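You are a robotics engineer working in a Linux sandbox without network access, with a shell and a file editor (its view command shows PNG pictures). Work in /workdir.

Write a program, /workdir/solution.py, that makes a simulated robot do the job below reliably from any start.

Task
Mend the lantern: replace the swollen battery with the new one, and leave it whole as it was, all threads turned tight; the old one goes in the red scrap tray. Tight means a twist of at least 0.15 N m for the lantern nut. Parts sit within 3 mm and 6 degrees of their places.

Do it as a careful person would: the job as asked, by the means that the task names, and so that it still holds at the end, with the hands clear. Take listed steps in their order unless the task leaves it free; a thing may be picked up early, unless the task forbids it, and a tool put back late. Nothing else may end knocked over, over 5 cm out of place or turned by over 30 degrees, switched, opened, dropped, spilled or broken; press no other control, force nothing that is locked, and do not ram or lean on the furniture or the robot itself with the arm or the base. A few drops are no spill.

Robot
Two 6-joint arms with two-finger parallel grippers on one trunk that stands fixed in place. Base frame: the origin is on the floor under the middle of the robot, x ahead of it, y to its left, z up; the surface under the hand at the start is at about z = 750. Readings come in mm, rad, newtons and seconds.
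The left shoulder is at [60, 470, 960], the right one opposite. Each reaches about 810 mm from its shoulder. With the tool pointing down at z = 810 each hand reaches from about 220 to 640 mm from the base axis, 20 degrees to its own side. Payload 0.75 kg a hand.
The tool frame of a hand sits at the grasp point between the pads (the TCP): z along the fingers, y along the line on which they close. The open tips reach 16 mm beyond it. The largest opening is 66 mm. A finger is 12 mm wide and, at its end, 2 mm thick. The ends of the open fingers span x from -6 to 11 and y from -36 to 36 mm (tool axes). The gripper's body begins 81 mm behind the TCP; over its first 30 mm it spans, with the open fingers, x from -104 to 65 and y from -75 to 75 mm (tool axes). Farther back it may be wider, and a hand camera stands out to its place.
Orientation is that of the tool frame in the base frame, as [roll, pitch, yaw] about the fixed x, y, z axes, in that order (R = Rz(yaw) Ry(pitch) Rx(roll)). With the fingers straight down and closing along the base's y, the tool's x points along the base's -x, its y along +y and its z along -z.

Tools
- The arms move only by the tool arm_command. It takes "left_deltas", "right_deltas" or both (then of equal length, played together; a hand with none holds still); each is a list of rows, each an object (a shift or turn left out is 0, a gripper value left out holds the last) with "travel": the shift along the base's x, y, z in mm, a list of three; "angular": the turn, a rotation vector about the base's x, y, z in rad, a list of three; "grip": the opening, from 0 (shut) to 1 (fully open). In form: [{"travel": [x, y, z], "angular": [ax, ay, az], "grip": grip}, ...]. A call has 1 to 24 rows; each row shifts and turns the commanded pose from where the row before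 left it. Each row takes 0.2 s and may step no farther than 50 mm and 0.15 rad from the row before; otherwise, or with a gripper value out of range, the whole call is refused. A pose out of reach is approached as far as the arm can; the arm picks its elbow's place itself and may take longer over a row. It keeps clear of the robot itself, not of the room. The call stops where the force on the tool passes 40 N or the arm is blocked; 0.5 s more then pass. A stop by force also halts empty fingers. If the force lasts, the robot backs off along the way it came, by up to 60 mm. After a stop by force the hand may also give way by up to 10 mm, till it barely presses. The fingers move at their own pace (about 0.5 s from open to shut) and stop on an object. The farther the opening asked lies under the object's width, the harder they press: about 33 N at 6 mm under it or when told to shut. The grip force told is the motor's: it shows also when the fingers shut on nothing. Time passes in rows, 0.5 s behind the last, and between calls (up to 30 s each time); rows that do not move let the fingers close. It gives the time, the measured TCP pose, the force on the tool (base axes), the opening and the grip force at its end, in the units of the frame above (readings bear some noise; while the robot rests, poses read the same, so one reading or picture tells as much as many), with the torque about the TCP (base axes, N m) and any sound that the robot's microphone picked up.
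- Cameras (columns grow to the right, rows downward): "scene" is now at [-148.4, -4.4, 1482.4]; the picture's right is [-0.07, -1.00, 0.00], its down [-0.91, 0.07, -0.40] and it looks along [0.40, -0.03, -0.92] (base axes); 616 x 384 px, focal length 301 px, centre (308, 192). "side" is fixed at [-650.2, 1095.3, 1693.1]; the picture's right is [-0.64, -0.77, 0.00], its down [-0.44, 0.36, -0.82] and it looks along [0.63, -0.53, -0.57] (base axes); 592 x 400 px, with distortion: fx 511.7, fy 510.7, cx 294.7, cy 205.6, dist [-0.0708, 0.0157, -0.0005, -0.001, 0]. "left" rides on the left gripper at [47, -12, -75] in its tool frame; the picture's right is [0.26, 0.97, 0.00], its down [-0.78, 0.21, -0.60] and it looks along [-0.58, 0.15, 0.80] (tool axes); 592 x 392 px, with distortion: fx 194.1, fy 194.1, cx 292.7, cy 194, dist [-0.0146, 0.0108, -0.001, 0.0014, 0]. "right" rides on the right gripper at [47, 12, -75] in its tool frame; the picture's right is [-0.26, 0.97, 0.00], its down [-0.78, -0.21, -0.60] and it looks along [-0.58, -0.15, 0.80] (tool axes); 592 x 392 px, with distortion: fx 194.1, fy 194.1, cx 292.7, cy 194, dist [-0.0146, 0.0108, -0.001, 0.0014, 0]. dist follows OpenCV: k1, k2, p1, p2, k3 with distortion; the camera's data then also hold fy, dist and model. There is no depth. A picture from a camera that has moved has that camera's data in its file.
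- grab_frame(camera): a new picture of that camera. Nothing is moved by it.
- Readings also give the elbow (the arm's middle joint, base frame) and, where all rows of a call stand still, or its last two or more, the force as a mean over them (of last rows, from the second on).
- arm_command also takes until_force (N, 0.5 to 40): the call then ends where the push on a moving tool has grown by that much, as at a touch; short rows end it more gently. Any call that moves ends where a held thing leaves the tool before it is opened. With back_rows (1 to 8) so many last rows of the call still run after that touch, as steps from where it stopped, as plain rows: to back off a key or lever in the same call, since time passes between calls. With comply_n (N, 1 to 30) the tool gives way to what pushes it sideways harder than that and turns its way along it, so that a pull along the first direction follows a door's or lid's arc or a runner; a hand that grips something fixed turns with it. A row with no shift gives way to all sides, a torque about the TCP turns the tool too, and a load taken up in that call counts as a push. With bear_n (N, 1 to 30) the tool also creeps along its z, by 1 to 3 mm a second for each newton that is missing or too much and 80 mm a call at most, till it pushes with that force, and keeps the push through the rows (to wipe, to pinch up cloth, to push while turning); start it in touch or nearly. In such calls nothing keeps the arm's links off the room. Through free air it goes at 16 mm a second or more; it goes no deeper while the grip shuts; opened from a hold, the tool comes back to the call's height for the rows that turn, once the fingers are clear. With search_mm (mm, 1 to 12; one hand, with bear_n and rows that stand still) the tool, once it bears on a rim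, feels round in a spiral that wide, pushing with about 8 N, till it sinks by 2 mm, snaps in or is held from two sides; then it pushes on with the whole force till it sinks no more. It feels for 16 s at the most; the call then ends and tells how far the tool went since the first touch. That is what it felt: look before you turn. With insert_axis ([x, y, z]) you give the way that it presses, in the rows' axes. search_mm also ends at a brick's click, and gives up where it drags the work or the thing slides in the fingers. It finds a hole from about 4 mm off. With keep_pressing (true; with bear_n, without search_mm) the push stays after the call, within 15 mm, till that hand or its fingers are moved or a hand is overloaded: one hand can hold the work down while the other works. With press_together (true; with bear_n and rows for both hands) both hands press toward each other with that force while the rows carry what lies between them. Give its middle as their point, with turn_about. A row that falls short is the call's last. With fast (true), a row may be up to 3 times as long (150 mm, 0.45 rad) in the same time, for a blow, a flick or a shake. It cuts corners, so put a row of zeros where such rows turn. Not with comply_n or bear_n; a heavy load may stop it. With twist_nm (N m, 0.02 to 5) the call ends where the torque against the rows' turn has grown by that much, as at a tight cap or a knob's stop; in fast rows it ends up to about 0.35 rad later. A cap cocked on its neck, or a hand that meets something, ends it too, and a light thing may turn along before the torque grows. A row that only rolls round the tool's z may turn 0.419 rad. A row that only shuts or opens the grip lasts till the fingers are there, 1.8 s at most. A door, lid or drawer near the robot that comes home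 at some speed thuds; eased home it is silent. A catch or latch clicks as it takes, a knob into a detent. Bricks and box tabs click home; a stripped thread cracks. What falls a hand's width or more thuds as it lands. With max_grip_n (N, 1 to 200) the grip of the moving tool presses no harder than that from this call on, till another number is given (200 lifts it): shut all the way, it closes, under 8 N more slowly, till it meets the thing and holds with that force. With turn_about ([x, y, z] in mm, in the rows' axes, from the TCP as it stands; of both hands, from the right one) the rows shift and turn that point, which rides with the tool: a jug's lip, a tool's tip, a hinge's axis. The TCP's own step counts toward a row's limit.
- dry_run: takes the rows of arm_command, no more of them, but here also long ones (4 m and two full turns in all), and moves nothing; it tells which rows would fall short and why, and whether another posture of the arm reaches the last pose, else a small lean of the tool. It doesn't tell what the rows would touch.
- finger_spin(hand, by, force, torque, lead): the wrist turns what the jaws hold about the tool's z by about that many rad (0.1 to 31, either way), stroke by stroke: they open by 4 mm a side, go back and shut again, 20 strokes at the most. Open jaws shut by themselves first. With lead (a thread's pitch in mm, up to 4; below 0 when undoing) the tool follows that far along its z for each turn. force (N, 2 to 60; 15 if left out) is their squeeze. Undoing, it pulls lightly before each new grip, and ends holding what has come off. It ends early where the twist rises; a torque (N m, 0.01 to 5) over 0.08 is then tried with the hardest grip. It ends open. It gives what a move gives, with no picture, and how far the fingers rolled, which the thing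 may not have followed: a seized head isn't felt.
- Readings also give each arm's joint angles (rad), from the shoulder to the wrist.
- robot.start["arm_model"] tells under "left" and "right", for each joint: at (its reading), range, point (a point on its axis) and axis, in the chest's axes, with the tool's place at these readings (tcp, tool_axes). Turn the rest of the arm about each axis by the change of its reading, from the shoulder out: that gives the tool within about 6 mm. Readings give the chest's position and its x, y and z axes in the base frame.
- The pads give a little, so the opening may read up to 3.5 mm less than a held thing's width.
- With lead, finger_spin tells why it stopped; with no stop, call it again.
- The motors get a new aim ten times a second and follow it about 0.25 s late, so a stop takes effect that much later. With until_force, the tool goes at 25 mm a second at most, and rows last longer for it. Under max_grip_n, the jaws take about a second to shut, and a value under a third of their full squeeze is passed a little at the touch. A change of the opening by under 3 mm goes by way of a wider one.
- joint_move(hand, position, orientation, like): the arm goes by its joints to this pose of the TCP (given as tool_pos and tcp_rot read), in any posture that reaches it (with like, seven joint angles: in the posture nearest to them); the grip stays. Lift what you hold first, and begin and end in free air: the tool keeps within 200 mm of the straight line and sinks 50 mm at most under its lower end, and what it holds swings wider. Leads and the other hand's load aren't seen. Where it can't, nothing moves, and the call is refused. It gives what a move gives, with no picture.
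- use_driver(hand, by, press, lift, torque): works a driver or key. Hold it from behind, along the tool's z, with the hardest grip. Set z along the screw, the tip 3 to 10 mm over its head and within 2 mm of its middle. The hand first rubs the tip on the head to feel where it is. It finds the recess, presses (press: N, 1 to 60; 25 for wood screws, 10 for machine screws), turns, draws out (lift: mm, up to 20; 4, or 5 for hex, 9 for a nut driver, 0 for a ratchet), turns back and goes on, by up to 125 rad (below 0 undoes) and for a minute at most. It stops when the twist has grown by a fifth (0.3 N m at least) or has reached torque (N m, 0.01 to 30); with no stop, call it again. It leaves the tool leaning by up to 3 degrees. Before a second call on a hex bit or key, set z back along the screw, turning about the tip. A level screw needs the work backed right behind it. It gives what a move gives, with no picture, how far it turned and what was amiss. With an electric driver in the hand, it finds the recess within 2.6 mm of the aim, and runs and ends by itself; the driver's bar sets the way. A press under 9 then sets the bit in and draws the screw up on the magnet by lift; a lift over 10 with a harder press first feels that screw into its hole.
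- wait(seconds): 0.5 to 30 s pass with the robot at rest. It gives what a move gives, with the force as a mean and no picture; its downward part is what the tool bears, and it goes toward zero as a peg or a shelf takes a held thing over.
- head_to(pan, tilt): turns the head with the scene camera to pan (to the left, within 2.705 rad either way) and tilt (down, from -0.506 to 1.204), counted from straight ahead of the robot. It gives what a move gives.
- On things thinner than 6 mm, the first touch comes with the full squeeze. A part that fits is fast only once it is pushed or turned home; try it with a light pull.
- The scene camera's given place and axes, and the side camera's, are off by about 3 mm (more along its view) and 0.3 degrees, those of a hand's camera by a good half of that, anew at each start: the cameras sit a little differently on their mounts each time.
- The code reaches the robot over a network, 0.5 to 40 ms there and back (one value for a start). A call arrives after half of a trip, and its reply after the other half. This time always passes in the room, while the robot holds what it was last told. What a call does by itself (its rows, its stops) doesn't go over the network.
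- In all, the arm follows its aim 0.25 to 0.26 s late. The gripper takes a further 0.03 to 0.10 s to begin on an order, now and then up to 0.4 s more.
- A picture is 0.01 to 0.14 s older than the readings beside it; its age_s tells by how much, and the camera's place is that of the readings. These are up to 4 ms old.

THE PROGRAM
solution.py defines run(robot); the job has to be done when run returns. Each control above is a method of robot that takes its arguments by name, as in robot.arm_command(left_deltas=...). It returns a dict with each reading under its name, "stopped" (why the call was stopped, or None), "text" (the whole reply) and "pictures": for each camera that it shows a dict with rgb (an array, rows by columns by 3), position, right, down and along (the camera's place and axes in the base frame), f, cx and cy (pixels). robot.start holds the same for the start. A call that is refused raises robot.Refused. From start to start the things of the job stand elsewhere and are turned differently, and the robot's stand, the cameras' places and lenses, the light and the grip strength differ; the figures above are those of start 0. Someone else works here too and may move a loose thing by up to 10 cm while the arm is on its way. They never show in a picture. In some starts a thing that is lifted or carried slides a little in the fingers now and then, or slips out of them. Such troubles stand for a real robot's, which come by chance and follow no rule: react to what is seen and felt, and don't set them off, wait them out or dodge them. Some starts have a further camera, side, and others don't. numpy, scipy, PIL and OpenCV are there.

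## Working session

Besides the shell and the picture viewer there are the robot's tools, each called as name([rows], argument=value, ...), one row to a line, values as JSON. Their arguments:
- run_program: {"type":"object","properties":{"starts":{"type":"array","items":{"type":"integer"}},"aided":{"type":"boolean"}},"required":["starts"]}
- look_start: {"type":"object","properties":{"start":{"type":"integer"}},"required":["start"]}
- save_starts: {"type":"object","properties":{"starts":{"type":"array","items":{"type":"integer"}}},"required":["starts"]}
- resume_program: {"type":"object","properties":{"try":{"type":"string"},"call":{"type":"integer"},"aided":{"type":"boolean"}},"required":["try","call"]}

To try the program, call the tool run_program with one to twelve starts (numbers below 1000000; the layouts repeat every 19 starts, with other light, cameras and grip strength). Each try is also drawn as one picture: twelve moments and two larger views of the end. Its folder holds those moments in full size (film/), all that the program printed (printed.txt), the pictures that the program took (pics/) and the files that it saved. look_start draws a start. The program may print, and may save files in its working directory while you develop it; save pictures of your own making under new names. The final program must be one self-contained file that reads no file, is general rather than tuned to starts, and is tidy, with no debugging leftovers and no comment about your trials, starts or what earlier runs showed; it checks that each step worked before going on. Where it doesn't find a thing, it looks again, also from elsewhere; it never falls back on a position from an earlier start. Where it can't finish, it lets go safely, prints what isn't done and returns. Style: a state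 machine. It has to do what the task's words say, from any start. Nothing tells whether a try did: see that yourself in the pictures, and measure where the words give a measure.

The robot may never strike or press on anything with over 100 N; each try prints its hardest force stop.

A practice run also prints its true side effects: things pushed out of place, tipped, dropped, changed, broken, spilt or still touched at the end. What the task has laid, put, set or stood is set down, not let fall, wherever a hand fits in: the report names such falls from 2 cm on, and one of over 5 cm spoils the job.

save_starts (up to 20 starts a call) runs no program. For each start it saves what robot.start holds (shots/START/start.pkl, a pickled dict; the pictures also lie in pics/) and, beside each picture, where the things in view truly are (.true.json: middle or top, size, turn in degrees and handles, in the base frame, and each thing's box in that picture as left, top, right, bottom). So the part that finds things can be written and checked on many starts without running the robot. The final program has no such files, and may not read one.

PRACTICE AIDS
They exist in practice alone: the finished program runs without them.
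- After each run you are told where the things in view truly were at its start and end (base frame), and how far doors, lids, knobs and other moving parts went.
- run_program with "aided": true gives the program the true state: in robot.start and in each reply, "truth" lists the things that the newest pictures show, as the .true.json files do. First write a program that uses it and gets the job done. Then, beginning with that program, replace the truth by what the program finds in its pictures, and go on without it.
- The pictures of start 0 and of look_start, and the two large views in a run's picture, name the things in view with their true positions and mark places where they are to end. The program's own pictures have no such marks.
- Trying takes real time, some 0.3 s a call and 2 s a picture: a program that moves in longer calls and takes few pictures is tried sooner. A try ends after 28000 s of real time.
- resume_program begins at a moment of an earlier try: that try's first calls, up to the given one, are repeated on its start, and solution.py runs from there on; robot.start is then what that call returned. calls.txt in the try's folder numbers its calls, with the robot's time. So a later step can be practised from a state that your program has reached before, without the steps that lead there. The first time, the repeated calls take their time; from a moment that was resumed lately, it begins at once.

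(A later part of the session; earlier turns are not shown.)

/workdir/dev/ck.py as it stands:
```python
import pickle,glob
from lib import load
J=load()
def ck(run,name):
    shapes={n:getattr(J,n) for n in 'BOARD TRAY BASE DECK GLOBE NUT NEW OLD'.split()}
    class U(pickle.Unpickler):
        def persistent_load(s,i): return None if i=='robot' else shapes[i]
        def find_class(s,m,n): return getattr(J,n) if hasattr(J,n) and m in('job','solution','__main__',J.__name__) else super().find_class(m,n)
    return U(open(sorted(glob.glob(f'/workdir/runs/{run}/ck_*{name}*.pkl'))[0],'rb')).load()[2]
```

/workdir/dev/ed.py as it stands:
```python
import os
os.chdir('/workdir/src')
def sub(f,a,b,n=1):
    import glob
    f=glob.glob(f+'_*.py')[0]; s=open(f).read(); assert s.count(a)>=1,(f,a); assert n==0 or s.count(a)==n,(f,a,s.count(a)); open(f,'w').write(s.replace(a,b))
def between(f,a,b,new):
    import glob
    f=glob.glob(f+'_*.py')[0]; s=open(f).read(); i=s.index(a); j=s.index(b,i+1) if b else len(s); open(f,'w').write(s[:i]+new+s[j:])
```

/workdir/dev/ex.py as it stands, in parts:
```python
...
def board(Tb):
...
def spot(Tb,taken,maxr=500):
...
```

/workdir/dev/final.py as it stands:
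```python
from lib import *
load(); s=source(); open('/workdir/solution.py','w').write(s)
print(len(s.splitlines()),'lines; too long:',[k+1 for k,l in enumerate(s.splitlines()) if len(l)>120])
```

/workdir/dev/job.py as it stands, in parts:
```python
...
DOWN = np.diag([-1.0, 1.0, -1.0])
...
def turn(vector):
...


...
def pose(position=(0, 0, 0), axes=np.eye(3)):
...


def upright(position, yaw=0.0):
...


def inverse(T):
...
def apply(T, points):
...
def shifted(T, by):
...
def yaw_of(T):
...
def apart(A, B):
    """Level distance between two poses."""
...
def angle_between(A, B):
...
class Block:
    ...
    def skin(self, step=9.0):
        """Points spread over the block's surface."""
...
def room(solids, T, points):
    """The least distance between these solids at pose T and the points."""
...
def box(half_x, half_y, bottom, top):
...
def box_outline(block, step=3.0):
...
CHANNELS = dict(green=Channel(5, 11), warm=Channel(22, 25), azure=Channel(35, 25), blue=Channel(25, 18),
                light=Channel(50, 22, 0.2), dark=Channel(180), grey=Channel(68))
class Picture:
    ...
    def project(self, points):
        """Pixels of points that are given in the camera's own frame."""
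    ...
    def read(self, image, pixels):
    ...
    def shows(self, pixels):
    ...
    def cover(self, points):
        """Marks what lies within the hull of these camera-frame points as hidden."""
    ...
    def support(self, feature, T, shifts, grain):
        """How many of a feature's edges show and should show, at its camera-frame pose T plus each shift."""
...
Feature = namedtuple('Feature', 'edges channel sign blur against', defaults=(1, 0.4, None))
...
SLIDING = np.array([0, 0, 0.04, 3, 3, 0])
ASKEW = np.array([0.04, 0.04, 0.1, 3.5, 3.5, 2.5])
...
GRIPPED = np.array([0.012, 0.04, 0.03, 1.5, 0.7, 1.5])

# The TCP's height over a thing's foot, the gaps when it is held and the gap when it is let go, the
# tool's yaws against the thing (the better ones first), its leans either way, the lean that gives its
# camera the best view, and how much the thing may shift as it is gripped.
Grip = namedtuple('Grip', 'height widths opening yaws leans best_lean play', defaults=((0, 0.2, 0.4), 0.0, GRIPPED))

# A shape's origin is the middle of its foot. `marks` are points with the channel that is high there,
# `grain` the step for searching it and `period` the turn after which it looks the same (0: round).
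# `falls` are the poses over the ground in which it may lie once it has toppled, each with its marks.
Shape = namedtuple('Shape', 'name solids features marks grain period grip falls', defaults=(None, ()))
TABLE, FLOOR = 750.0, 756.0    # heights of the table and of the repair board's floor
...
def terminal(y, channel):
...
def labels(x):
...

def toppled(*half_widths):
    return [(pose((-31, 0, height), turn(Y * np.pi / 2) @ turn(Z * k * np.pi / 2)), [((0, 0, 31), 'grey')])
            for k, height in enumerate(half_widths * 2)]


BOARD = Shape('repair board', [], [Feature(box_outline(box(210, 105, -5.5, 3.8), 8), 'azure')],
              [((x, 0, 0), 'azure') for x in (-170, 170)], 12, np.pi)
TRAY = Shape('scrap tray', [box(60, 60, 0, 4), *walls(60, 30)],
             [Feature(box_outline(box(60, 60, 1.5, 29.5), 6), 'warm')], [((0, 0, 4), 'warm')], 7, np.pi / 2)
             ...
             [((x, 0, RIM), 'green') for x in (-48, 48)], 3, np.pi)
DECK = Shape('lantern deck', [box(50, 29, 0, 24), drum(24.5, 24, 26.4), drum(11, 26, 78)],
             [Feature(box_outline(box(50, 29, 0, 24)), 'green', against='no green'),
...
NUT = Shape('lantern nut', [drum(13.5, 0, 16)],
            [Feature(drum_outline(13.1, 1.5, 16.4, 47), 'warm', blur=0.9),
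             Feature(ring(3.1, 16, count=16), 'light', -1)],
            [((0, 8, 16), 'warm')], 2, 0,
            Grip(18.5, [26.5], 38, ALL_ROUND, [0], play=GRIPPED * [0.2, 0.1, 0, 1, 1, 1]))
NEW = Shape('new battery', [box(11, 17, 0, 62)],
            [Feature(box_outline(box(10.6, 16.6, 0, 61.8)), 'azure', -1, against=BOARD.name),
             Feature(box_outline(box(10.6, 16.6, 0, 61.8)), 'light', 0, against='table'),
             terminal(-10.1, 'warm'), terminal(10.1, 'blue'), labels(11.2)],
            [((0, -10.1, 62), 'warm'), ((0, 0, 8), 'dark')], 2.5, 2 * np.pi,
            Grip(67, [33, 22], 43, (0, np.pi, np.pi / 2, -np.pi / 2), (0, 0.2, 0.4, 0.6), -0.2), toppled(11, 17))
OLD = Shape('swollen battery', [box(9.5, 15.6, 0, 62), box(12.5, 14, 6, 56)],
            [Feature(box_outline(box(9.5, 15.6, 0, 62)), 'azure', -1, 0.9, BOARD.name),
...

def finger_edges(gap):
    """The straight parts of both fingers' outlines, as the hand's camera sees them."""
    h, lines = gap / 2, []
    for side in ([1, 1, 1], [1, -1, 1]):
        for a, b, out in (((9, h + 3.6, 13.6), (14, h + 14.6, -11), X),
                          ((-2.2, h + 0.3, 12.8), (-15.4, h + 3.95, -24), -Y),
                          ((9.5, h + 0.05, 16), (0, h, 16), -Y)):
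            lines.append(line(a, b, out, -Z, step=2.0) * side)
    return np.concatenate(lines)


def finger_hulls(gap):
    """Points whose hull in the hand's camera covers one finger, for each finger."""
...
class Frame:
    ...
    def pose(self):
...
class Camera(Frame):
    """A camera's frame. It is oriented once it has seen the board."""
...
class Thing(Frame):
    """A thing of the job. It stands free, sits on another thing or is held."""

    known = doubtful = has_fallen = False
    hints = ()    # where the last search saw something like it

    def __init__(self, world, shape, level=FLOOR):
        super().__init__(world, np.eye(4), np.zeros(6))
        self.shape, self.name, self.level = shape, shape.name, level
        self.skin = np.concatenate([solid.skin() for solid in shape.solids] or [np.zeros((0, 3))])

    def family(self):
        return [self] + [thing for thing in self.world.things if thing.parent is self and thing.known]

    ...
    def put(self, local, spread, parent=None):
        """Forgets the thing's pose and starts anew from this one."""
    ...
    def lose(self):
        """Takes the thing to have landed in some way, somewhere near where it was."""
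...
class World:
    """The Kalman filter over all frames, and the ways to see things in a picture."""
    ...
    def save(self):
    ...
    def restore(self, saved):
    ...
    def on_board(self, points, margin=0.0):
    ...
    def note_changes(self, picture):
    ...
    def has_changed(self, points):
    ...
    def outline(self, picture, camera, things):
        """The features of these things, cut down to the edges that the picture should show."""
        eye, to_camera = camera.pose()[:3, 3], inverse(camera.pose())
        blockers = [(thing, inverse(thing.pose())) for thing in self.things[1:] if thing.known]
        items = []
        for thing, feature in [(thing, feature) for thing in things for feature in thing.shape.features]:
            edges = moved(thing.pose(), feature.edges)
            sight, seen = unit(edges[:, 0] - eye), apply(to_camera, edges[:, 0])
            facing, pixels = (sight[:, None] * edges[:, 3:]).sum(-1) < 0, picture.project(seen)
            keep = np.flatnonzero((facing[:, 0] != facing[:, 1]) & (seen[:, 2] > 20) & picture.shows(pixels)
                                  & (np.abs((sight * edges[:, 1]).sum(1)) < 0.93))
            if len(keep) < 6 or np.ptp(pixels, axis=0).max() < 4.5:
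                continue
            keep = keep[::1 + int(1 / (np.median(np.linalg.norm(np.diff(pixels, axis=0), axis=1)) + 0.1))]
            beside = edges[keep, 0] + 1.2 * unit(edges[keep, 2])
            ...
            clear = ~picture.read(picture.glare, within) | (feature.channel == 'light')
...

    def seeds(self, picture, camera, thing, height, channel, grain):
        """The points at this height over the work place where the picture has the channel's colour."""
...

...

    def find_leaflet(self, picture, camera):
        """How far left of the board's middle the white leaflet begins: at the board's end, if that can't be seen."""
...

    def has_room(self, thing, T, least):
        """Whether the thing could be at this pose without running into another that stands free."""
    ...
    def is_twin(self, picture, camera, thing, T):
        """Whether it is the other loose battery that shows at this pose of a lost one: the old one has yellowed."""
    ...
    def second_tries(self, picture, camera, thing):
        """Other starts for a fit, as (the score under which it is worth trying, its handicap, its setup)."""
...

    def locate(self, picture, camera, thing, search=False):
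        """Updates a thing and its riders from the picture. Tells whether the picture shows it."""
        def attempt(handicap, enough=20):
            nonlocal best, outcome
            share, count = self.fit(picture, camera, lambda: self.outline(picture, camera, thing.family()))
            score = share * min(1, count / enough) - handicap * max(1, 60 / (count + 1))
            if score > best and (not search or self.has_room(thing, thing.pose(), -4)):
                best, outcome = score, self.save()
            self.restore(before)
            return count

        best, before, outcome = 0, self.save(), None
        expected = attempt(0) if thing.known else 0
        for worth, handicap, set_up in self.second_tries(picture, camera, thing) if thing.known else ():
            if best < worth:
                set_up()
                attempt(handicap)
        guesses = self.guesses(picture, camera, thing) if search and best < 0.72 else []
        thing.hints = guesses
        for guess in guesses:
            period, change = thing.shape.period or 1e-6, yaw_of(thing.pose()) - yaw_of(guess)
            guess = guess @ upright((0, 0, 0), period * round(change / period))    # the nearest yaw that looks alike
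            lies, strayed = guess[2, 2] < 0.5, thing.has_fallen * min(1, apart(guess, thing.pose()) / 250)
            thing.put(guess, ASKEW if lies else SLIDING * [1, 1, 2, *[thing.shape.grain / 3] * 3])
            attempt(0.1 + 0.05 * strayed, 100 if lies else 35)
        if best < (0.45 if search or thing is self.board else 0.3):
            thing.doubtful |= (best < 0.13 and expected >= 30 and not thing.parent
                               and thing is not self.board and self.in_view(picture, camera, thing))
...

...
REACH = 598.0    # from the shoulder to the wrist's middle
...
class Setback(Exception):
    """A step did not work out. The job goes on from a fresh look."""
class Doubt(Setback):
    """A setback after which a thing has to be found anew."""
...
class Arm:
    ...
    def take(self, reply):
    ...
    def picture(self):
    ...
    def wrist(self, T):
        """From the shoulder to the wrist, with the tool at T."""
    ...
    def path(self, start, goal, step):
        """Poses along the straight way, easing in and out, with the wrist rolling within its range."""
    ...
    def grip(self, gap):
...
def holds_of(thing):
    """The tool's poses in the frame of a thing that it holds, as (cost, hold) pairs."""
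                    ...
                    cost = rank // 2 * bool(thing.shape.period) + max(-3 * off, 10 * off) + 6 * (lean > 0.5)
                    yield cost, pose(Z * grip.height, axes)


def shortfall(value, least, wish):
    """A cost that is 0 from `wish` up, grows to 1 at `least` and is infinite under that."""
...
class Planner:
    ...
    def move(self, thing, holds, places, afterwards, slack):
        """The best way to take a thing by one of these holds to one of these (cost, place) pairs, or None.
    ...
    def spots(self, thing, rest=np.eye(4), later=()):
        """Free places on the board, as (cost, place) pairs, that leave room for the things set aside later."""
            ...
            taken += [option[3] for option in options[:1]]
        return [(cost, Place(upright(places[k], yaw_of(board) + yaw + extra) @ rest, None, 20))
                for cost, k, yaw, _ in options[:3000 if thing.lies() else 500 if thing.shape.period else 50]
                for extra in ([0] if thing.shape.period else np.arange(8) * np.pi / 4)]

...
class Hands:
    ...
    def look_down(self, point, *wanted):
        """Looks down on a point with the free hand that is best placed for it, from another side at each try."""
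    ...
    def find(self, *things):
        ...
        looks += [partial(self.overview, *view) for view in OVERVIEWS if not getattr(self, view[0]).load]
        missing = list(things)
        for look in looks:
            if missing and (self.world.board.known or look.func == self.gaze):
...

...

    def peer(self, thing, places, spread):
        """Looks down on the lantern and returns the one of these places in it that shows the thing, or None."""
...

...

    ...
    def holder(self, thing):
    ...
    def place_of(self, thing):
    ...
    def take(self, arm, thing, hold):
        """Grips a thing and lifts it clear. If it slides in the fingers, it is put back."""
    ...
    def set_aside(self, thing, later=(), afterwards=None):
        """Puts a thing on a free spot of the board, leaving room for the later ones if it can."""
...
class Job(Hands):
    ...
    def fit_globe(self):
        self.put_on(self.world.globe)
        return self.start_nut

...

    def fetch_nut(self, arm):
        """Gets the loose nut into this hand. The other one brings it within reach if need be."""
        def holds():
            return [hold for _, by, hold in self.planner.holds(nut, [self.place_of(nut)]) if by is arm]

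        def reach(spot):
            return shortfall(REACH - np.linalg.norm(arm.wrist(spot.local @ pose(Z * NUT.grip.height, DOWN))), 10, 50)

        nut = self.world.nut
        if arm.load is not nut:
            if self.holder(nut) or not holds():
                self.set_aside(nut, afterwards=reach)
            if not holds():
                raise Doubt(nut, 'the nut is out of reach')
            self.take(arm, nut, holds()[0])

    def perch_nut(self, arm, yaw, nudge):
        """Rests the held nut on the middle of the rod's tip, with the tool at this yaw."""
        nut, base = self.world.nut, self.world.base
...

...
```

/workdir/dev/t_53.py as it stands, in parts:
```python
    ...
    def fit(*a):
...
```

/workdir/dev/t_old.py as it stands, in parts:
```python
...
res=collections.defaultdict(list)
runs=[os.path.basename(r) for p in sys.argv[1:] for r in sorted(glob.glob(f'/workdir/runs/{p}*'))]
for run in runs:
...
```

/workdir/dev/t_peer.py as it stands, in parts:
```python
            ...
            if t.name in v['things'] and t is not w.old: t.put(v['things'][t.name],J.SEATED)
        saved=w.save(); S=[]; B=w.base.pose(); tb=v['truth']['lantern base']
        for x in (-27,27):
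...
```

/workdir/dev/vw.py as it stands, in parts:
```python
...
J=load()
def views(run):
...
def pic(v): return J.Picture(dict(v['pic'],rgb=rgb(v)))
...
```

```bash
cd /workdir/dev; python - <<'E'
from ed import *
# shapes
between('c',"def toppled(","BOARD = Shape",'''TOPPLED = [(pose((-31, 0, height), turn(Y * np.pi / 2) @ turn(Z * k * np.pi / 2)), [((0, 0, 31), 'grey')])
           for k, height in enumerate((11, 17, 11, 17))]    # a battery on each of its four sides
''')
sub('c',"-0.2), toppled(11, 17))","-0.2), TOPPLED)")
between('c',"OLD = Shape(","\n\ndef finger_edges",'''OLD = Shape('swollen battery', [box(10.1, 16.1, 0, 62), box(12.5, 12, 25, 50)],
            [Feature(box_outline(box(10.1, 16.1, 0, 62)), 'azure', -1, 0.9, BOARD.name),
             Feature(box_outline(box(10.1, 16.1, 0, 62)), 'warm', -1, 0.9, TRAY.name),
             Feature(box_outline(box(10.1, 16.1, 0, 62)), 'light', 0, 0.9, 'table'),
             terminal(-10.1, 'warm'), labels(12.9)],
            NEW.marks, 2.5, 2 * np.pi, NEW.grip, TOPPLED)
''')
between('c',"# The TCP's height over","\n# A shape's origin",'''# The TCP's height over a thing's foot, the gaps when it is held and the gap when it is let go, the
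# tool's yaws against the thing (the better ones first), its leans either way, the lean that gives its
# camera the best view, how much the thing may shift as it is gripped, and how far beyond the TCP the
# point lies that the tool leans about.
Grip = namedtuple('Grip', 'height widths opening yaws leans best_lean play pivot',
                  defaults=((0, 0.2, 0.4), 0.0, GRIPPED, 0.0))
''')
sub('c',"ALL_ROUND, [0], play=GRIPPED * [0.2, 0.1, 0, 1, 1, 1]))","ALL_ROUND, (0, 0.6), play=GRIPPED * [0.2, 0.1, 0, 1, 1, 1], pivot=9))")
sub('f',"yield cost, pose(Z * grip.height, axes)","yield cost, pose(Z * grip.height - grip.pivot * (axes[:, 2] + Z * (1 - lean / 2)), axes)")
between('h',"    def fetch_nut(","    def perch_nut",'''    def fetch_nut(self, arm):
        """Gets the loose nut squarely into this hand. If need be, it is first brought to a better spot."""
        def holds():
            return [hold for _, by, hold in self.planner.holds(nut, [self.place_of(nut)])
                    if by is arm and hold[2, 2] < -0.95]

        def reach(spot):
            return shortfall(REACH - np.linalg.norm(arm.wrist(spot.local @ pose(Z * NUT.grip.height, DOWN))), 10, 50)

        nut = self.world.nut
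        if arm.load is not nut or nut.local()[2, 2] > -0.95:
            if self.holder(nut) or not holds():
                self.set_aside(nut, afterwards=reach)
            if not holds():
                raise Doubt(nut, 'the nut is out of reach')
            self.take(arm, nut, holds()[0])

''')
# world
sub('d','''            facing, pixels = (sight[:, None] * edges[:, 3:]).sum(-1) < 0, picture.project(seen)
''','''            grazing = np.where(edges[:, 4].any(1), 0, 0.15)    # a flat mark is of no use when seen edge on
            facing, pixels = (sight[:, None] * edges[:, 3:]).sum(-1) < -grazing[:, None], picture.project(seen)
''')
between('d',"    def seeds(self","    def find_leaflet",'''    def seeds(self, picture, camera, thing, ground, height, channel):
        """The points at this height over the ground where the picture has the channel's colour."""
        grain, level = thing.shape.grain, TABLE if ground == 'table' else thing.level
        seeds = np.mgrid[150:760:grain, -600:600:grain, 0:1].reshape(3, -1).T + Z * (level + height)
        if ground == 'table':
            seeds = seeds[~self.on_board(seeds) & self.on_board(seeds, -160) & self.has_changed(seeds)]
        elif thing is not self.board:
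            margin = -330 if thing is self.tray else 0 if thing.has_fallen or channel == 'dark' else -40
            seeds = seeds[self.on_board(seeds, margin)]
        pixels = picture.project(apply(inverse(camera.pose()), seeds))
        coloured = picture.read(picture.channels[channel], pixels) > CHANNELS[channel].level
        return seeds[picture.shows(pixels) & coloured]

    def guesses(self, picture, camera, thing, ground):
        """The few poses of a thing and its riders, free on this ground, that suit the picture's colours best."""
        to_camera, shape = inverse(camera.pose()), thing.shape
        riders = [(t.shape, np.eye(4) if t is thing else t.local()) for t in thing.family()
                  if t is thing or t not in (self.old, self.new)]
        features = [(feature._replace(edges=feature.edges[::2 + len(feature.edges) // 100]), local)
                    for rider, local in riders for feature in rider.features[:None if rider.falls else 1]
                    if feature.against in (ground, None, 'no green')]
        top, on_top = max(riders, key=lambda rider: rider[1][2, 3])
        size = np.linalg.norm(shape.features[0].edges[:, 0, :2], axis=1).max()
        found = []
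        for rest, marks in [(np.eye(4), top.marks), *shape.falls * thing.has_fallen]:
            for mark, channel in marks:
                mark = apply(on_top, mark)
                seeds = self.seeds(picture, camera, thing, ground, apply(rest, mark)[2], channel)
                for yaw in np.arange(0, shape.period or 1e-9, min(0.25, 1.2 * shape.grain / size + 0.03)):
                    spin = upright((0, 0, 0), yaw) @ rest
                    places = seeds - apply(spin, mark)
                    shifts = places @ to_camera[:3, :3].T
                    hits, shown = sum(picture.support(feature, to_camera @ spin @ local, shifts, shape.grain)
                                      for feature, local in features)
                    share = hits / (shown + 6)
                    found += [(share[k], shifted(spin, places[k])) for k in np.argsort(-share)[:6]]
        best = []
        for score, guess in sorted(found, key=lambda item: -item[0])[:60 + 140 * thing.has_fallen]:
            if (len(best) < 4 + 2 * thing.has_fallen and score > 0.15
                    and all(apart(guess, T) > 10 or angle_between(guess, T) > 0.6 for T in best)
                    and self.has_room(thing, guess, -6) and not self.is_twin(picture, camera, thing, guess)):
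                best.append(guess)
        return best

''')
between('d',"    def locate(self","        if best < (0.45 if search",'''    def locate(self, picture, camera, thing, search=False):
        """Updates a thing and its riders from the picture. Tells whether the picture shows it."""
        def attempt(handicap, enough=20):
            nonlocal best, outcome
            share, count = self.fit(picture, camera, lambda: self.outline(picture, camera, parts))
            score = share * min(1, count / enough) - handicap * max(1, 60 / (count + 1))
            if score > best and (not search or self.has_room(thing, thing.pose(), -4)):
                best, outcome = score, self.save()
            self.restore(before)
            return share, count

        best, before, outcome, thing.hints = 0, self.save(), None, []
        parts = [thing] + [rider for rider in thing.family()[1:] if thing is not self.tray]    # scrap may lie anyhow
        expected = attempt(0)[1] if thing.known else 0
        for worth, handicap, set_up in self.second_tries(picture, camera, thing) if thing.known else ():
            if best < worth:
                set_up()
                attempt(handicap)
        grounds = (BOARD.name, 'table')[:1 + thing.has_fallen] if search and best < 0.72 else ()
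        for ground, guess in [(ground, T) for ground in grounds for T in self.guesses(picture, camera, thing, ground)]:
            period, change = thing.shape.period or 1e-6, yaw_of(thing.pose()) - yaw_of(guess)
            guess = guess @ upright((0, 0, 0), period * round(change / period))    # the nearest yaw that looks alike
            lies, strayed = guess[2, 2] < 0.5, thing.has_fallen * min(1, apart(guess, thing.pose()) / 250)
            thing.put(guess, ASKEW if lies else SLIDING * [1, 1, 2, *[thing.shape.grain / 3] * 3])
            share, _ = attempt(0.1 + 0.05 * strayed, 35 if not lies else 100 if ground == 'table' else 50)
            thing.hints.append((share, apply(guess, thing.shape.marks[0][0] * Z / 2)))
''')
sub('d',"    hints = ()    # where the last search saw something like it\n","    hints = ()    # how well and where the last search saw something like it\n")
between('g',"        missing = list(things)\n","    def peer(",'''        missing, tried = list(things), []
        for look in looks:
            if missing and (self.world.board.known or look.func == self.gaze):
                seen = look(*missing)
                missing = [thing for thing in missing
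                           if not (self.confirm(thing, tried) if thing.has_fallen else thing in seen)]
        if missing:
            raise Setback('not found: ' + ', '.join(thing.name for thing in missing))

    def confirm(self, thing, tried):
        """Looks down on where a lost thing seems to be, and on untried places where something like it showed.

        From afar, other things may line up to its shape.
        """
        points = [thing.points().mean(0)] if thing.known else []
        for _, point in sorted(thing.hints, key=first, reverse=True):
            if len(points) < 2 and all(np.linalg.norm(point - other) > 60 for other in tried + points):
                points.append(point)
        for point in points:
            if thing in self.look_down(point, thing):
                return True
            tried.append(point)
            thing.lose()
        return False

''')
E
python final.py; OMP_NUM_THREADS=1 python t_53.py 228 243 236 222 2>&1 | cut -c1-150 | grep -v "^      "; sed -n '/^def walls/,/^TRAY/p' ../solution.py
```

```text
1936 lines; too long: []
   fit [307.64 -10.55 774.63] [-0. -1.  0.] [ 1. 37.] room [np.float64(0.1)]
   fit [307.64 -10.55 774.63] [0. 1. 0.] [ 1. 37.] room [np.float64(0.1)]
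   fit [307.56 -10.82 774.64] [ 0. -1.  0.] [ 0.86 35.  ] room [np.float64(0.1)]
   fit [307.56 -10.82 774.64] [-0.  1.  0.] [ 0.86 35.  ] room [np.float64(0.1)]
   fit [517.21 147.07 767.35] [ 0. -1.  0.] [ 0.61 67.  ] room [np.float64(100.0)]
   fit [517.21 147.07 767.35] [-0.  1.  0.] [ 0.61 67.  ] room [np.float64(100.0)]
   fit [512.3  151.42 767.25] [0. 1. 0.] [ 0.47 97.  ] room [np.float64(100.0)]
   fit [502.36   9.78 760.77] [ 1. -0. -0.] [  0.27 111.  ] room [np.float64(100.0)]
   fit [517.42 143.66 768.69] [ 0. -1.  0.] [ 0.51 73.  ] room [np.float64(100.0)]
   fit [505.22  20.69 761.84] [1. 0. 0.] [  0.27 119.  ] room [np.float64(100.0)]
228 True truth [303.0, -9.0, 773.0] 9.9s
  rejected 160
   fit [307.27  -9.42 774.9 ] [ 0. -1.  0.] [ 0.88 34.  ] room [np.float64(-0.2)]
   fit [307.27  -9.42 774.9 ] [-0.  1.  0.] [ 0.88 34.  ] room [np.float64(-0.2)]
   fit [307.31  -9.24 774.75] [-0. -1.  0.] [ 1. 37.] room [np.float64(-0.2)]
   fit [307.3   -9.24 774.75] [0. 1. 0.] [ 1. 37.] room [np.float64(-0.2)]
   fit [307.73 -12.47 766.68] [ 1.  0. -0.] [ 0.27 97.  ] room [np.float64(-4.9)]
   fit [310.2  -12.35 766.97] [ 1. -0. -0.] [  0.4 101. ] room [np.float64(-5.7)]
   fit [501.01  57.81 761.21] [ 1.  0. -0.] [ 0.37 95.  ] room [np.float64(100.0)]
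   fit [504.12  34.23 760.47] [1. 0. 0.] [  0.37 114.  ] room [np.float64(100.0)]
   fit [504.17  52.48 760.96] [1. 0. 0.] [ 0.27 98.  ] room [np.float64(100.0)]
   fit [503.42  25.01 760.8 ] [ 1. -0. -0.] [  0.34 112.  ] room [np.float64(100.0)]
   fit [501.01  57.81 761.21] [-1. -0. -0.] [ 0.37 95.  ] room [np.float64(100.0)]
   fit [502.05  45.85 760.03] [-1.  0. -0.] [  0.27 107.  ] room [np.float64(100.0)]
243 True truth [303.0, -9.0, 773.0] 7.2s
  rejected 89
   fit [308.3  -10.06 774.  ] [-0. -1.  0.] [ 1. 38.] room [np.float64(-0.1)]
   fit [308.13 -10.81 773.66] [ 0.  1. -0.] [ 1. 38.] room [np.float64(-0.4)]
   fit [309.25 -12.54 767.05] [-1. -0.  0.] [ 0.35 97.  ] room [np.float64(-5.2)]
   fit [310.83 -10.46 766.87] [-1. -0. -0.] [ 0.37 97.  ] room [np.float64(-6.3)]
   fit [310.18 -10.97 767.34] [-1. -0.  0.] [  0.31 103.  ] room [np.float64(-6.1)]
   fit [307.91 -10.85 774.12] [-0.  1.  0.] [ 0.88 34.  ] room [np.float64(-0.2)]
   fit [503.1   30.86 761.57] [ 1. -0. -0.] [ 0.41 97.  ] room [np.float64(100.0)]
   fit [500.89  20.9  761.31] [ 1.  0. -0.] [ 0.34 98.  ] room [np.float64(100.0)]
   fit [504.05  41.99 760.62] [ 1.  0. -0.] [ 0.28 91.  ] room [np.float64(100.0)]
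   fit [499.96  27.82 760.74] [-1. -0. -0.] [ 0.28 87.  ] room [np.float64(100.0)]
   fit [502.14  25.66 761.49] [-1.  0.  0.] [ 0.39 95.  ] room [np.float64(100.0)]
   fit [500.51   7.7  760.57] [-1. -0.  0.] [ 0.35 96.  ] room [np.float64(100.0)]
236 True truth [303.0, -9.0, 773.0] 8.9s
  rejected 122
   fit [314.3  -11.26 767.44] [-1.  0.  0.] [ 0.7 53. ] room [np.float64(-8.1)]
   fit [312.62 -10.04 767.86] [ 1. -0. -0.] [ 0.68 52.  ] room [np.float64(-7.0)]
   fit [307.12 -10.88 773.38] [-0. -1. -0.] [ 0.54 60.  ] room [np.float64(0.6)]
   fit [313.89 -11.83 767.27] [ 1. -0.  0.] [ 0.66 52.  ] room [np.float64(-6.7)]
   fit [307.18 -10.69 773.39] [ 0.  1. -0.] [ 0.54 60.  ] room [np.float64(0.6)]
   fit [312.21 -11.58 767.41] [-1. -0. -0.] [ 0.62 55.  ] room [np.float64(-5.5)]
   fit [503.5   41.03 761.01] [-1. -0. -0.] [ 0.5 54. ] room [np.float64(100.0)]
   fit [516.74 141.64 767.39] [ 0. -1. -0.] [ 0.45 65.  ] room [np.float64(100.0)]
   fit [517.95 142.13 767.65] [-0. -1.  0.] [ 0.39 65.  ] room [np.float64(100.0)]
   fit [501.11  39.27 760.73] [ 1. -0. -0.] [ 0.56 54.  ] room [np.float64(100.0)]
   fit [501.7   48.81 760.62] [-1. -0.  0.] [ 0.43 54.  ] room [np.float64(100.0)]
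   fit [516.76 141.78 767.45] [-0.  1. -0.] [ 0.43 65.  ] room [np.float64(100.0)]
222 False truth [303.0, -9.0, 773.0] 12.4s
  rejected 29
def walls(half, height):
    return [Block(way * (half - 2) - extent, way * (half - 2) + extent + Z * height)
            for way in (X, Y, -X, -Y) for extent in [half * (X + Y) - (half - 2) * np.abs(way)]]


TOPPLED = [(pose((-31, 0, height), turn(Y * np.pi / 2) @ turn(Z * k * np.pi / 2)), [((0, 0, 31), 'grey')])
           for k, height in enumerate((11, 17, 11, 17))]    # a battery on each of its four sides
BOARD = Shape('repair board', [], [Feature(box_outline(box(210, 105, -5.5, 3.8), 8), 'azure')],
              [((x, 0, 0), 'azure') for x in (-170, 170)], 12, np.pi)
TRAY = Shape('scrap tray', [box(60, 60, 0, 4), *walls(60, 30)],
```

```bash
cd /workdir/dev; python - <<'E'
from ed import *
between('d',"        for axis in ((X, Y, Z) if thing.lies()","        for slide in (8",'''        flips = [(axis, height) for axis in (X, Y) for height in (LABEL, 31) if thing.lies()] + [(Z, 0)]
        for axis, height in flips if thing in (self.old, self.new) else ():    # label and case look the same either way
            flip = pose(Z * height, turn(axis * np.pi)) @ pose(Z * -height)
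            yield 0.9, 0.1, partial(thing.put, thing.local() @ flip, play / 2, thing.parent)
''')
E
python final.py; cat t_peer.py | head -30 | cut -c1-200; cat > t_ghost.py <<'E'
"""search for a lost battery in views where it is inside the lantern or tray, or right where it stands"""
import sys,time,glob,os
from vw import *
np.set_printoptions(linewidth=200,suppress=True,precision=0)
rng=np.random.default_rng(int(sys.argv[1]))
for run in [os.path.basename(r) for p in sys.argv[2:] for r in sorted(glob.glob(f'/workdir/runs/{p}*'))]:
    V=views(run); heads=[v for v in V if v['tool'] is None]
    C=[v for v in V if v['tool'] is not None and v['gap']>37 and v['tool'][2,3]>925 and 'swollen battery' in v['things'] and J.apart(v['things']['lantern deck'],v['things']['lantern base'])>50]
    out=[]
    for i in rng.permutation(len(C))[:3]:
        v=C[i]; key='old' if rng.random()<.5 else 'new'
        w=J.World(); cam=J.Camera(w,v['cam'],[.001]*3+[.5]*3); cam.oriented=True; t=getattr(w,key)
        for o in w.things:
            if o.name in v['things']: o.put(v['things'][o.name],np.zeros(6))
        T=t.pose(); free=J.apart(T,w.base.pose())>40 and J.apart(T,w.tray.pose())>60
        other=w.new if key=='old' else w.old
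        for par in (w.base,w.tray):
            if J.apart(other.pose(),par.pose())<50: other.put(J.inverse(par.pose())@other.pose(),np.zeros(6),par)
        t.lose(); w.note_changes(pic(heads[0])); w.note_changes(pic([h for h in heads if np.allclose(h['pic']['along'],heads[0]['pic']['along'],atol=.02)][-1])); p=pic(v)
        for h in J.finger_hulls(v['gap']): p.cover(J.apply(J.inverse(v['cam'])@v['tool'],h))
        ok=w.locate(p,cam,t,True); d=np.linalg.norm((t.pose()-T)[:3,3])
        out.append(f"{v['n']}{key}{'F' if free else ''}:"+(('ok' if d<8 and not t.lies() else f"GHOST{J.apply(t.pose(),[0,0,31])}{'L' if t.lies() else ''}") if ok else '-'))
    print(run,*out,flush=True)
E
export OMP_NUM_THREADS=1; (timeout 500 python t_ghost.py 1 033 035_start19 > /tmp/g1.txt 2>&1 &) ; timeout 500 python t_ghost.py 2 032 031 029 | tail -30; cat /tmp/g1.txt
```

```text
1937 lines; too long: []
from vw import *
import re,sys
np.set_printoptions(linewidth=200,suppress=True,precision=2)
for f in sorted(glob.glob('/workdir/runs/0[1-9][0-9]_*/views.pkl')):
    run=f.split('/')[-2]; L=open(f.replace('views.pkl','log.txt')).read()
    ns=[int(m[1]) for m in re.finditer(r'STATE find_old_battery\n(?:(?!.*STATE).*\n)*?#(\d+) t\d+ +peer',L)]
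    if not ns: continue
    for v in [v for v in views(run) if v['n'] in ns]:
        tr=v['truth'].get('swollen battery')
        if not tr: continue
        w=J.World(); cam=J.Camera(w,v['cam'],[0.0005]*3+[0.1]*3); p=pic(v)
        for t in w.things:
            if t.name in v['things'] and t is not w.old: t.put(v['things'][t.name],J.SEATED)
        saved=w.save(); S=[]; B=w.base.pose(); tb=v['truth']['lantern base']
        for x in (-27,27):
            for yaw in (0,np.pi):
                w.restore(saved); w.old.put(J.upright((x,0,5),yaw),3*J.SEATED,w.base)
                right=np.linalg.norm((w.old.pose()[:2,3]-B[:2,3])-(np.array(tr['centre'][:2])-tb['centre'][:2]))<10 and abs(J.wrap(J.yaw_of(w.old.pose())-np.radians(tr['yaw'])))<1
                s,n=w.fit(p,cam,lambda: w.outline(p,cam,[w.old]))
                S.append((int(right),s,n,x,yaw))
        S.sort(key=lambda s:(-s[0],-s[1])); g=S[0]
        w.restore(saved); w.old.put(J.upright((g[3],0,5),g[4]),3*J.SEATED,w.base)
        px=p.project(J.apply(J.inverse(v['cam'])@w.old.pose(),[(x,s*y,62) for s in(-1,1) for x in (-5,0,5) for y in (7,10,13)]))
        print(run,v['n'],g[0],f'x{g[3]} yaw{g[4]:.0f}',*[f'{s[1]:.2f}/{s[2]}' for s in S],'warm',np.median(p.read(p.channels['warm'],px).reshape(2,-1),1))
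032_start199
031_start190 270old:- 192newF:- 226old:ok
031_start191 274oldF:- 237old:- 358new:-
031_start193 281newF:ok 197old:- 324new:GHOST[559. 187. 776.]L
031_start194 340old:- 264old:- 228oldF:ok
031_start195 189newF:ok 259old:- 221newF:ok
031_start196 300old:- 340new:- 257newF:-
031_start198 285newF:ok 244newF:ok 207newF:ok
031_start199 254newF:GHOST[356. -51. 787.] 290old:- 362new:-
031_start200 199old:- 236newF:ok 201old:-
031_start202 215newF:- 248newF:- 292newF:ok
031_start203 239oldF:ok 237oldF:GHOST[248. -55. 787.] 312new:-
031_start204
029_start26 338old:- 365old:- 498newF:-
029_start30 198old:- 284oldF:- 328newF:ok
033_start209 203old:- 242newF:ok 277old:-
033_start212 252newF:GHOST[371. -13. 787.] 406old:- 254newF:ok
033_start213 221oldF:ok 257old:- 329old:-
033_start215 259oldF:- 217old:- 219newF:-
033_start218 345new:- 274old:- 241oldF:ok
033_start221 185old:- 264newF:ok 302new:-
033_start223 235old:- 269oldF:ok 341newF:ok
033_start242 240newF:ok 310newF:ok 274newF:ok
035_start190 282old:GHOST[ 324. -154.  761.]L 187newF:- 397old:-
035_start191 316new:- 269newF:- 234oldF:-
035_start193 236newF:- 381old:- 352old:-
035_start194 281newF:ok 283old:- 197newF:-
035_start195 192newF:ok 227newF:ok 267newF:ok
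035_start196 369old:GHOST[ 449. -279.  761.]L 292newF:- 330old:-
```

```bash
cd /workdir/dev; export OMP_NUM_THREADS=1; python - <<'E'
from vw import *
for run,n in (('031_start193',324),('031_start199',254),('031_start203',237),('033_start212',252)):
    v=[v for v in views(run) if v['n']==n][0]
    print(run,n,{k:t.get('centre') for k,t in v['truth'].items() if 'batt' in k or 'lantern' in k or 'board' in k},{k:T[:3,3].round().tolist() for k,T in v['things'].items() if 'batt' in k})
E
(timeout 400 python t_peer.py > /tmp/peer.txt 2>&1 &); grep -h "t_off.py" ~/.bash_history 2>/dev/null | tail -2; for r in 027_start42 027_start47 029_start26 029_start30 029_start36 029_start42 030_start47; do echo $r; grep -h "PRACTICE DROP\|RETRIEVED" ../runs/$r/log.txt | cut -c1-150; done; sleep 100; awk '{print $3,$6,$7}' /tmp/peer.txt | sort -k2 | head -8; wc -l /tmp/peer.txt;  awk '{split($6,a,"/");split($7,b,"/"); print a[1]-b[1], $0}' /tmp/peer.txt | sort -n | head -5
```

```text
031_start193 324 {'lantern base': [487.0, 166.0, 830.0], 'new battery': [486.0, 192.0, 793.0], 'lantern deck': [391.0, 187.0, 795.0], 'lantern globe': [441.0, 48.0, 790.0], 'lantern nut': [381.0, 76.0, 764.0], 'swollen battery': [467.0, -283.0, 786.0], 'blue repair board': [452.0, 47.0, 754.0], 'lantern leaflet': [449.0, 533.0, 883.0], 'faulty led board': [737.0, 112.0, 778.0]} {'new battery': [499.0, 189.0, 761.0], 'swollen battery': [479.0, -288.0, 754.0]}
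031_start199 254 {'lantern base': [397.0, 53.0, 830.0], 'new battery': [368.0, -116.0, 788.0], 'lantern deck': [391.0, 171.0, 795.0], 'lantern globe': [488.0, 161.0, 790.0], 'lantern nut': [496.0, 110.0, 764.0], 'swollen battery': [355.0, -44.0, 788.0], 'blue repair board': [425.0, 3.0, 754.0], 'lantern leaflet': [428.0, 474.0, 883.0]} {'new battery': [368.0, -122.0, 756.0], 'swollen battery': [355.0, -51.0, 756.0]}
031_start203 237 {'lantern base': [313.0, 87.0, 830.0], 'new battery': [308.0, -29.0, 788.0], 'lantern deck': [294.0, 234.0, 795.0], 'lantern globe': [385.0, 17.0, 790.0], 'lantern nut': [372.0, 227.0, 764.0], 'swollen battery': [245.0, -34.0, 788.0], 'blue repair board': [323.0, 117.0, 754.0], 'lantern leaflet': [312.0, 556.0, 883.0]} {'new battery': [309.0, -30.0, 756.0], 'swollen battery': [247.0, -35.0, 756.0]}
033_start212 252 {'lantern base': [496.0, 166.0, 830.0], 'new battery': [512.0, 54.0, 788.0], 'lantern deck': [391.0, 187.0, 795.0], 'lantern globe': [433.0, 25.0, 790.0], 'lantern nut': [402.0, 80.0, 764.0], 'swollen battery': [374.0, -17.0, 788.0], 'blue repair board': [452.0, 47.0, 754.0], 'lantern leaflet': [449.0, 533.0, 883.0]} {'new battery': [509.0, 57.0, 756.0], 'swollen battery': [370.0, -13.0, 756.0]}
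027_start42
#237 t338 PRACTICE DROP old lift 125 far 74
#249 t350 RETRIEVED swollen battery None [339.7 -78.3 769. ] axis [17. 99.  0.] truly ([314.0, -136.0, 767.0], 'yaw', -147.0, 'tilt', 90)
#265 t397 RETRIEVED new battery None [ 315.1 -137.7  768.1] axis [23. 97.  2.] truly ([341.0, -75.0, 767.0], 'yaw', 33.0, 'tilt', 90)
027_start47
#293 t410 PRACTICE DROP new lift 50 far 37
#305 t429 RETRIEVED new battery None [375.3 -56.9 773.4] axis [34. 94.  2.] truly ([373.0, -63.0, 773.0], 'yaw', -23.0, 'tilt', 90)
#319 t461 RETRIEVED new battery None [ 392.  -153.5  772. ] axis [34. 94. -0.] truly ([386.0, -159.0, 773.0], 'yaw', -22.0, 'tilt', 90)
#474 t662 RETRIEVED new battery None [353.7 -23.7 788. ] axis [  0.   0. 100.] truly ([350.0, -30.0, 788.0], 'yaw', 2.0, 'tilt', 0)
029_start26
#278 t392 PRACTICE DROP new lift 209 far 32
#291 t436 RETRIEVED new battery None [610.  214.2 767.6] axis [ 97. -25.   1.] truly ([612.0, 194.0, 769.0], 'yaw', -99.0, 'tilt', 90)
#336 t675 RETRIEVED new battery None [619.4 211.8 768. ] axis [ 98. -20.   1.] truly ([612.0, 194.0, 769.0], 'yaw', -99.0, 'tilt', 90)
#450 t1279 RETRIEVED new battery None [620.9 209.7 766.8] axis [ 97. -25.   0.] truly ([613.0, 191.0, 769.0], 'yaw', -100.0, 'tilt', 90)
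#530 t1702 RETRIEVED new battery None [616.6 183.4 766.3] axis [ 98. -18.  -1.] truly ([613.0, 190.0, 769.0], 'yaw', -100.0, 'tilt', 90)
029_start30
#251 t363 PRACTICE DROP old lift 88 far 87
#282 t530 RETRIEVED swollen battery None [339.8 -99.3 760.3] axis [-27.  96.  -0.] truly ([336.0, -98.0, 766.0], 'yaw', -86.0, 'tilt', 81)
#473 t778 RETRIEVED lantern nut None [365.4 305.5 756. ] axis [  0.   0. 100.] truly ([365.0, 306.0, 764.0], 'yaw', 96.0, 'tilt', 0)
029_start36
#240 t369 PRACTICE DROP old lift 108 far 72
#255 t418 RETRIEVED swollen battery None [289.8 -47.5 762.7] axis [-32.  95.   1.] truly ([286.0, -51.0, 761.0], 'yaw', 155.0, 'tilt', 90)
029_start42
#236 t355 PRACTICE DROP old lift 124 far 73
#246 t367 RETRIEVED new battery None [344.1 -76.  767.5] axis [38. 93.  1.] truly ([345.0, -73.0, 767.0], 'yaw', 26.0, 'tilt', 90)
#250 t395 RETRIEVED swollen battery None [ 290.4 -134.2  768.2] axis [-54.  84.   1.] truly ([290.0, -131.0, 769.0], 'yaw', 2.0, 'tilt', 88)
030_start47
#295 t425 PRACTICE DROP new lift 42 far 36
#305 t438 RETRIEVED new battery None [370.8 -73.9 766.7] axis [100.   1.   0.] truly ([365.0, -80.0, 767.0], 'yaw', -14.0, 'tilt', 90)
1 0.46/35 0.15/26
1 0.52/23 0.00/15
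1 0.62/24 0.00/17
1 0.65/40 0.17/30
1 0.69/35 0.24/21
1 0.72/40 0.20/30
1 0.74/34 0.14/28
1 0.77/39 0.07/40
50 /tmp/peer.txt
0.31 031_start203 190 1 x27 yaw3 0.46/35 0.15/26 0.11/18 0.00/26 warm [ 31.6 -29.4]
0.45 031_start203 201 1 x27 yaw3 0.69/35 0.24/21 0.15/26 0.00/26 warm [ 54.8 -34.2]
0.48 033_start223 233 1 x27 yaw3 0.65/40 0.17/30 0.08/26 0.00/26 warm [75.8 -8.6]
0.52 029_start36 184 1 x27 yaw3 0.72/40 0.20/30 0.08/26 0.00/26 warm [ 66.8 -19.8]
0.52 031_start196 210 1 x-27 yaw0 0.52/23 0.00/15 0.00/26 0.00/26 warm [ 34.6 -12.8]
```

```bash
cd /workdir/dev; export OMP_NUM_THREADS=1; python - <<'E'
from ed import *
between('d',"        return all(room(other.shape.solids, other.pose(), apply(T, thing.skin))","\n    def is_twin",'''        points = apply(T, np.vstack([thing.skin, thing.skin.mean(0)])) if thing.shape.solids else thing.skin
        return all(room(other.shape.solids, other.pose(), points) > least for other in self.things[2:]
                   if other.known and not other.parent and not other.doubtful and other is not thing)
''')
E
python final.py; cat > t_191.py <<'E'
from ck import *
import numpy as np,time
np.set_printoptions(linewidth=200,suppress=True,precision=2)
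job=ck('035_start191','start_nut'); w=job.world; nut=w.nut; B=w.base.pose()
for r in (50,60,70,85,100):
    row=[]
    for a in np.arange(8)*np.pi/4:
        T=J.upright(J.apply(B,[r*np.cos(a),r*np.sin(a),0]))
        if not w.has_room(nut,T,0): row.append('  x  '); continue
        nut.put(T,J.SLIDING); h=job.planner.holds(nut,[job.place_of(nut)])
        m=h and job.planner.move(nut,h,job.planner.spots(nut),None,0)
        row.append(f'{m.arm.side[0]}{np.arccos(-m.hold[2,2]):.1f} ' if m else '  -  ')
    print(r,*row)
for c,h in list(J.holds_of(nut))[:3]: print(c,h[:3,3],J.apply(h,[(0,0,16),(9.5,0,16),(-2.2,0,12.8),(11,0,16),(-6,0,16)])[:,[0,2]].round(1).tolist())
E
(timeout 550 python t_off.py 027_start47:293:new 027_start47:310:new 029_start26:278:new 029_start30:251:old 029_start36:240:old 030_start47:295:new > /tmp/off.txt 2>&1 &); python t_191.py; timeout 300 python t_plan.py 2>&1 | tail -22 | cut -c1-200; cat /tmp/off.txt
```

```text
1938 lines; too long: []
50   x     x     -     x     x     x     -     x  
60   x     x     -     x     x     x     -     x  
70   -   l0.6  l0.6    -     -     -     -     -  
85   -   l0.6  l0.6    -     -     -     -     -  
100 l0.0  l0.0  l0.0    -     -   l0.0  l0.0  l0.0 
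0.0 [ 0.   0.  18.5] [[0.0, 2.5], [-9.5, 2.5], [2.2, 5.7], [-11.0, 2.5], [6.0, 2.5]]
12.0 [ 5.08  0.   19.63] [[-4.0, 6.4], [-11.8, 11.8], [-0.3, 7.8], [-13.0, 12.6], [1.0, 3.0]]
7.8 [-5.08  0.   19.63] [[4.0, 6.4], [-3.9, 1.1], [4.0, 10.3], [-5.1, 0.2], [8.9, 9.8]]
0 wall 273 sweep 5.3 nut:l0.0[393. 198.] glo:l0.0[373.  98.] dec:l-0.4[372. 298.] swo:l0.4> new:l-0.2> dec:l-0.4> glo:l0.0> 7s
1 wall 221 sweep 5.3 nut:l0.0[237. 176.] glo:l-0.2[332. -58.] dec:l-0.4[346. 193.] swo:l-0.2[260. -22.] swo:r-0.2> new:l-0.2> dec:l-0.4> glo:l-0.2> 29s
2 wall 229 sweep 5.3 nut:l0.0[342. -19.] glo:l0.0[354. 302.] dec:l-0.4[267. 237.] swo:l-0.2[271. -13.] swo:r-0.2> new:l-0.2> dec:l-0.4> glo:l0.0> 17s
3 wall 273 sweep 5.3 nut:l0.0[399.  76.] glo:l-0.4[418. 186.] dec:l-0.4[459. -34.] swo:l-0.2[389.   6.] swo:r-0.2> new:l-0.2> dec:l-0.4> glo:l-0.4> 9s
4 wall 301 sweep 5.3 nut:l0.0[282. 207.] glo:l0.0[425. 101.] dec:l-0.2[392. 190.] swo:l-0.2[299. -53.] swo:r-0.2> new:r-0.2[299. -53.] new:l-0.2> dec:l-0.2> glo:l0.0> 11s
5 wall 271 sweep 5.3 nut:l0.0[383.   1.] glo:l0.0[388. 251.] dec:l-0.4[257.  78.] swo:l-0.2[252. -22.] swo:r-0.2> new:l-0.2> dec:l-0.4> glo:l0.0> 10s
6 wall 227 sweep 5.3 nut:l0.0[306. 183.] glo:l0.0[406. 182.] dec:r-0.4[354. -88.] swo:l-0.2[435.   2.] swo:r-0.2> new:l-0.2> dec:r-0.4> glo:l0.0> 11s
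7 wall 271 sweep 5.3 nut:l0.0[482.  81.] glo:l0.0[473. 161.] dec:l-0.4[414. 272.] swo:l-0.2[351.  -7.] swo:r-0.2> new:l-0.2> dec:l-0.4> glo:l0.0> 12s
8 wall 263 sweep 5.3 nut:l0.0[266.  64.] glo:l0.0[271. 195.] dec:l-0.4[366.  79.] swo:l0.0[279.  -5.] swo:r-0.2> new:r-0.2[279.  -5.] new:l0.0> dec:l-0.4> glo:l0.0> 15s
9 wall 219 sweep 5.3 nut:l0.0[509. 100.] glo:l-0.2[459.  90.] dec:r-0.4[448. -60.] swo:l-0.2[348. -39.] swo:r-0.2> new:r-0.2[348. -39.] new:l-0.2> dec:r-0.4> glo:l-0.2> 30s
10 wall 229 sweep 5.3 nut:l0.0[294. 173.] glo:l-0.2[275. 113.] dec:l-0.4[373. 185.] swo:r0.0> new:r-0.2[270. -77.] new:l-0.2> dec:l-0.4> glo:l-0.2> 13s
11 wall 249 sweep 5.3 nut:l0.0[442. 257.] glo:l-0.2[315.  77.] dec:l-0.4[363. 251.] swo:l-0.2[311.  -3.] swo:r-0.2> new:l-0.2> dec:l-0.4> glo:l-0.4> 10s
12 wall 231 sweep 5.3 nut:l0.0[441. 272.] glo:l-0.2[418. 203.] dec:l-0.4[413.  73.] swo:l-0.2[400. -17.] swo:r-0.2> new:l0.0> dec:l-0.4> glo:l-0.2> 8s
13 wall 223 sweep 5.3 nut:l0.0[371. 222.] glo:l0.0[271. 233.] dec:l-0.4[381. -28.] swo:l-0.2[241. -47.] swo:r-0.2> new:l-0.2> dec:l-0.4> glo:l0.0> 18s
14 wall 235 sweep 5.3 nut:l0.0[500. 192.] glo:l-0.2[528. 141.] dec:l-0.4[420. 195.] swo:l-0.2[382. -13.] swo:r-0.2> new:r-0.2[382. -13.] new:l-0.2> dec:l-0.4> glo:l-0.2> 17s
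15 wall 275 sweep 5.3 nut:l0.0[419. 261.] glo:l0.0[429. 191.] dec:l-0.4[339. 270.] swo:l-0.2[401.   0.] swo:r-0.2> new:l-0.2> dec:l-0.4> glo:l0.0> 12s
16 wall 239 sweep 5.3 nut:l0.0[325. -50.] glo:l0.0[385.   0.] dec:l-0.4[265. -90.] swo:l-0.2[255. -11.] swo:r-0.2> new:r-0.2[255. -11.] new:l-0.2> dec:l-0.4> glo:l0.0> 32s
027_start47:293:new 301h:[ 4.  6. -0.]L(41s) 305h:[2. 6. 0.]L(42s) 307:-(29s) 309:[5. 8. 1.]L(20s) 317h:[ 7.  5. -1.]L(41s) 319h:[ 6.  6. -1.]L(41s) 321:[7. 4. 0.]L(29s) 323:[6. 4. 1.]L(14s)
```

```bash
cd /workdir/dev; export OMP_NUM_THREADS=1; python - <<'E'
from ed import *
sub('f','''        return [(cost, Place(upright(places[k], yaw_of(board) + yaw + extra) @ rest, None, 20))
                for cost, k, yaw, _ in options[:3000 if thing.lies() else 500 if thing.shape.period else 50]
''','''        count = (500 if thing.shape.period else 50) * (6 if thing.lies() or self.slack else 1)
        return [(cost, Place(upright(places[k], yaw_of(board) + yaw + extra) @ rest, None, 20))
                for cost, k, yaw, _ in options[:count]
''')
E
python final.py; sed -i 's/^for r in/job.planner.slack=1\nfor r in/; s/else .  -  .)/else "  -  " if not h else " h-  ")/' t_191.py; time python t_191.py | head -5; cat /tmp/off.txt
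```

```text
1939 lines; too long: []
50   x     x     -     x     x     x     -     x  
60   x     x   l0.6    x     x     x     -     x  
70 r0.6  l0.6  l0.6    -     -     -     -   r0.6 
85 r0.6  l0.6  l0.6    -     -     -     -   r0.6 
100 l0.0  l0.0  l0.0    -     -   l0.0  l0.0  l0.0 
027_start47:293:new 301h:[ 4.  6. -0.]L(41s) 305h:[2. 6. 0.]L(42s) 307:-(29s) 309:[5. 8. 1.]L(20s) 317h:[ 7.  5. -1.]L(41s) 319h:[ 6.  6. -1.]L(41s) 321:[7. 4. 0.]L(29s) 323:[6. 4. 1.]L(14s)
027_start47:310:new 317h:[ 7.  5. -1.]L(28s) 321:[7. 4. 0.]L(20s) 323:[6. 4. 1.]L(13s) 330:[6. 4. 1.]L(11s) 337:[6. 4. 1.]L(10s) 344:[6. 4. 1.]L(10s) 356:[6. 3. 1.]L(5s) 363:[6. 4. 1.]L(5s)
real	0m32.325s
user	0m31.701s
sys	0m0.088s
```

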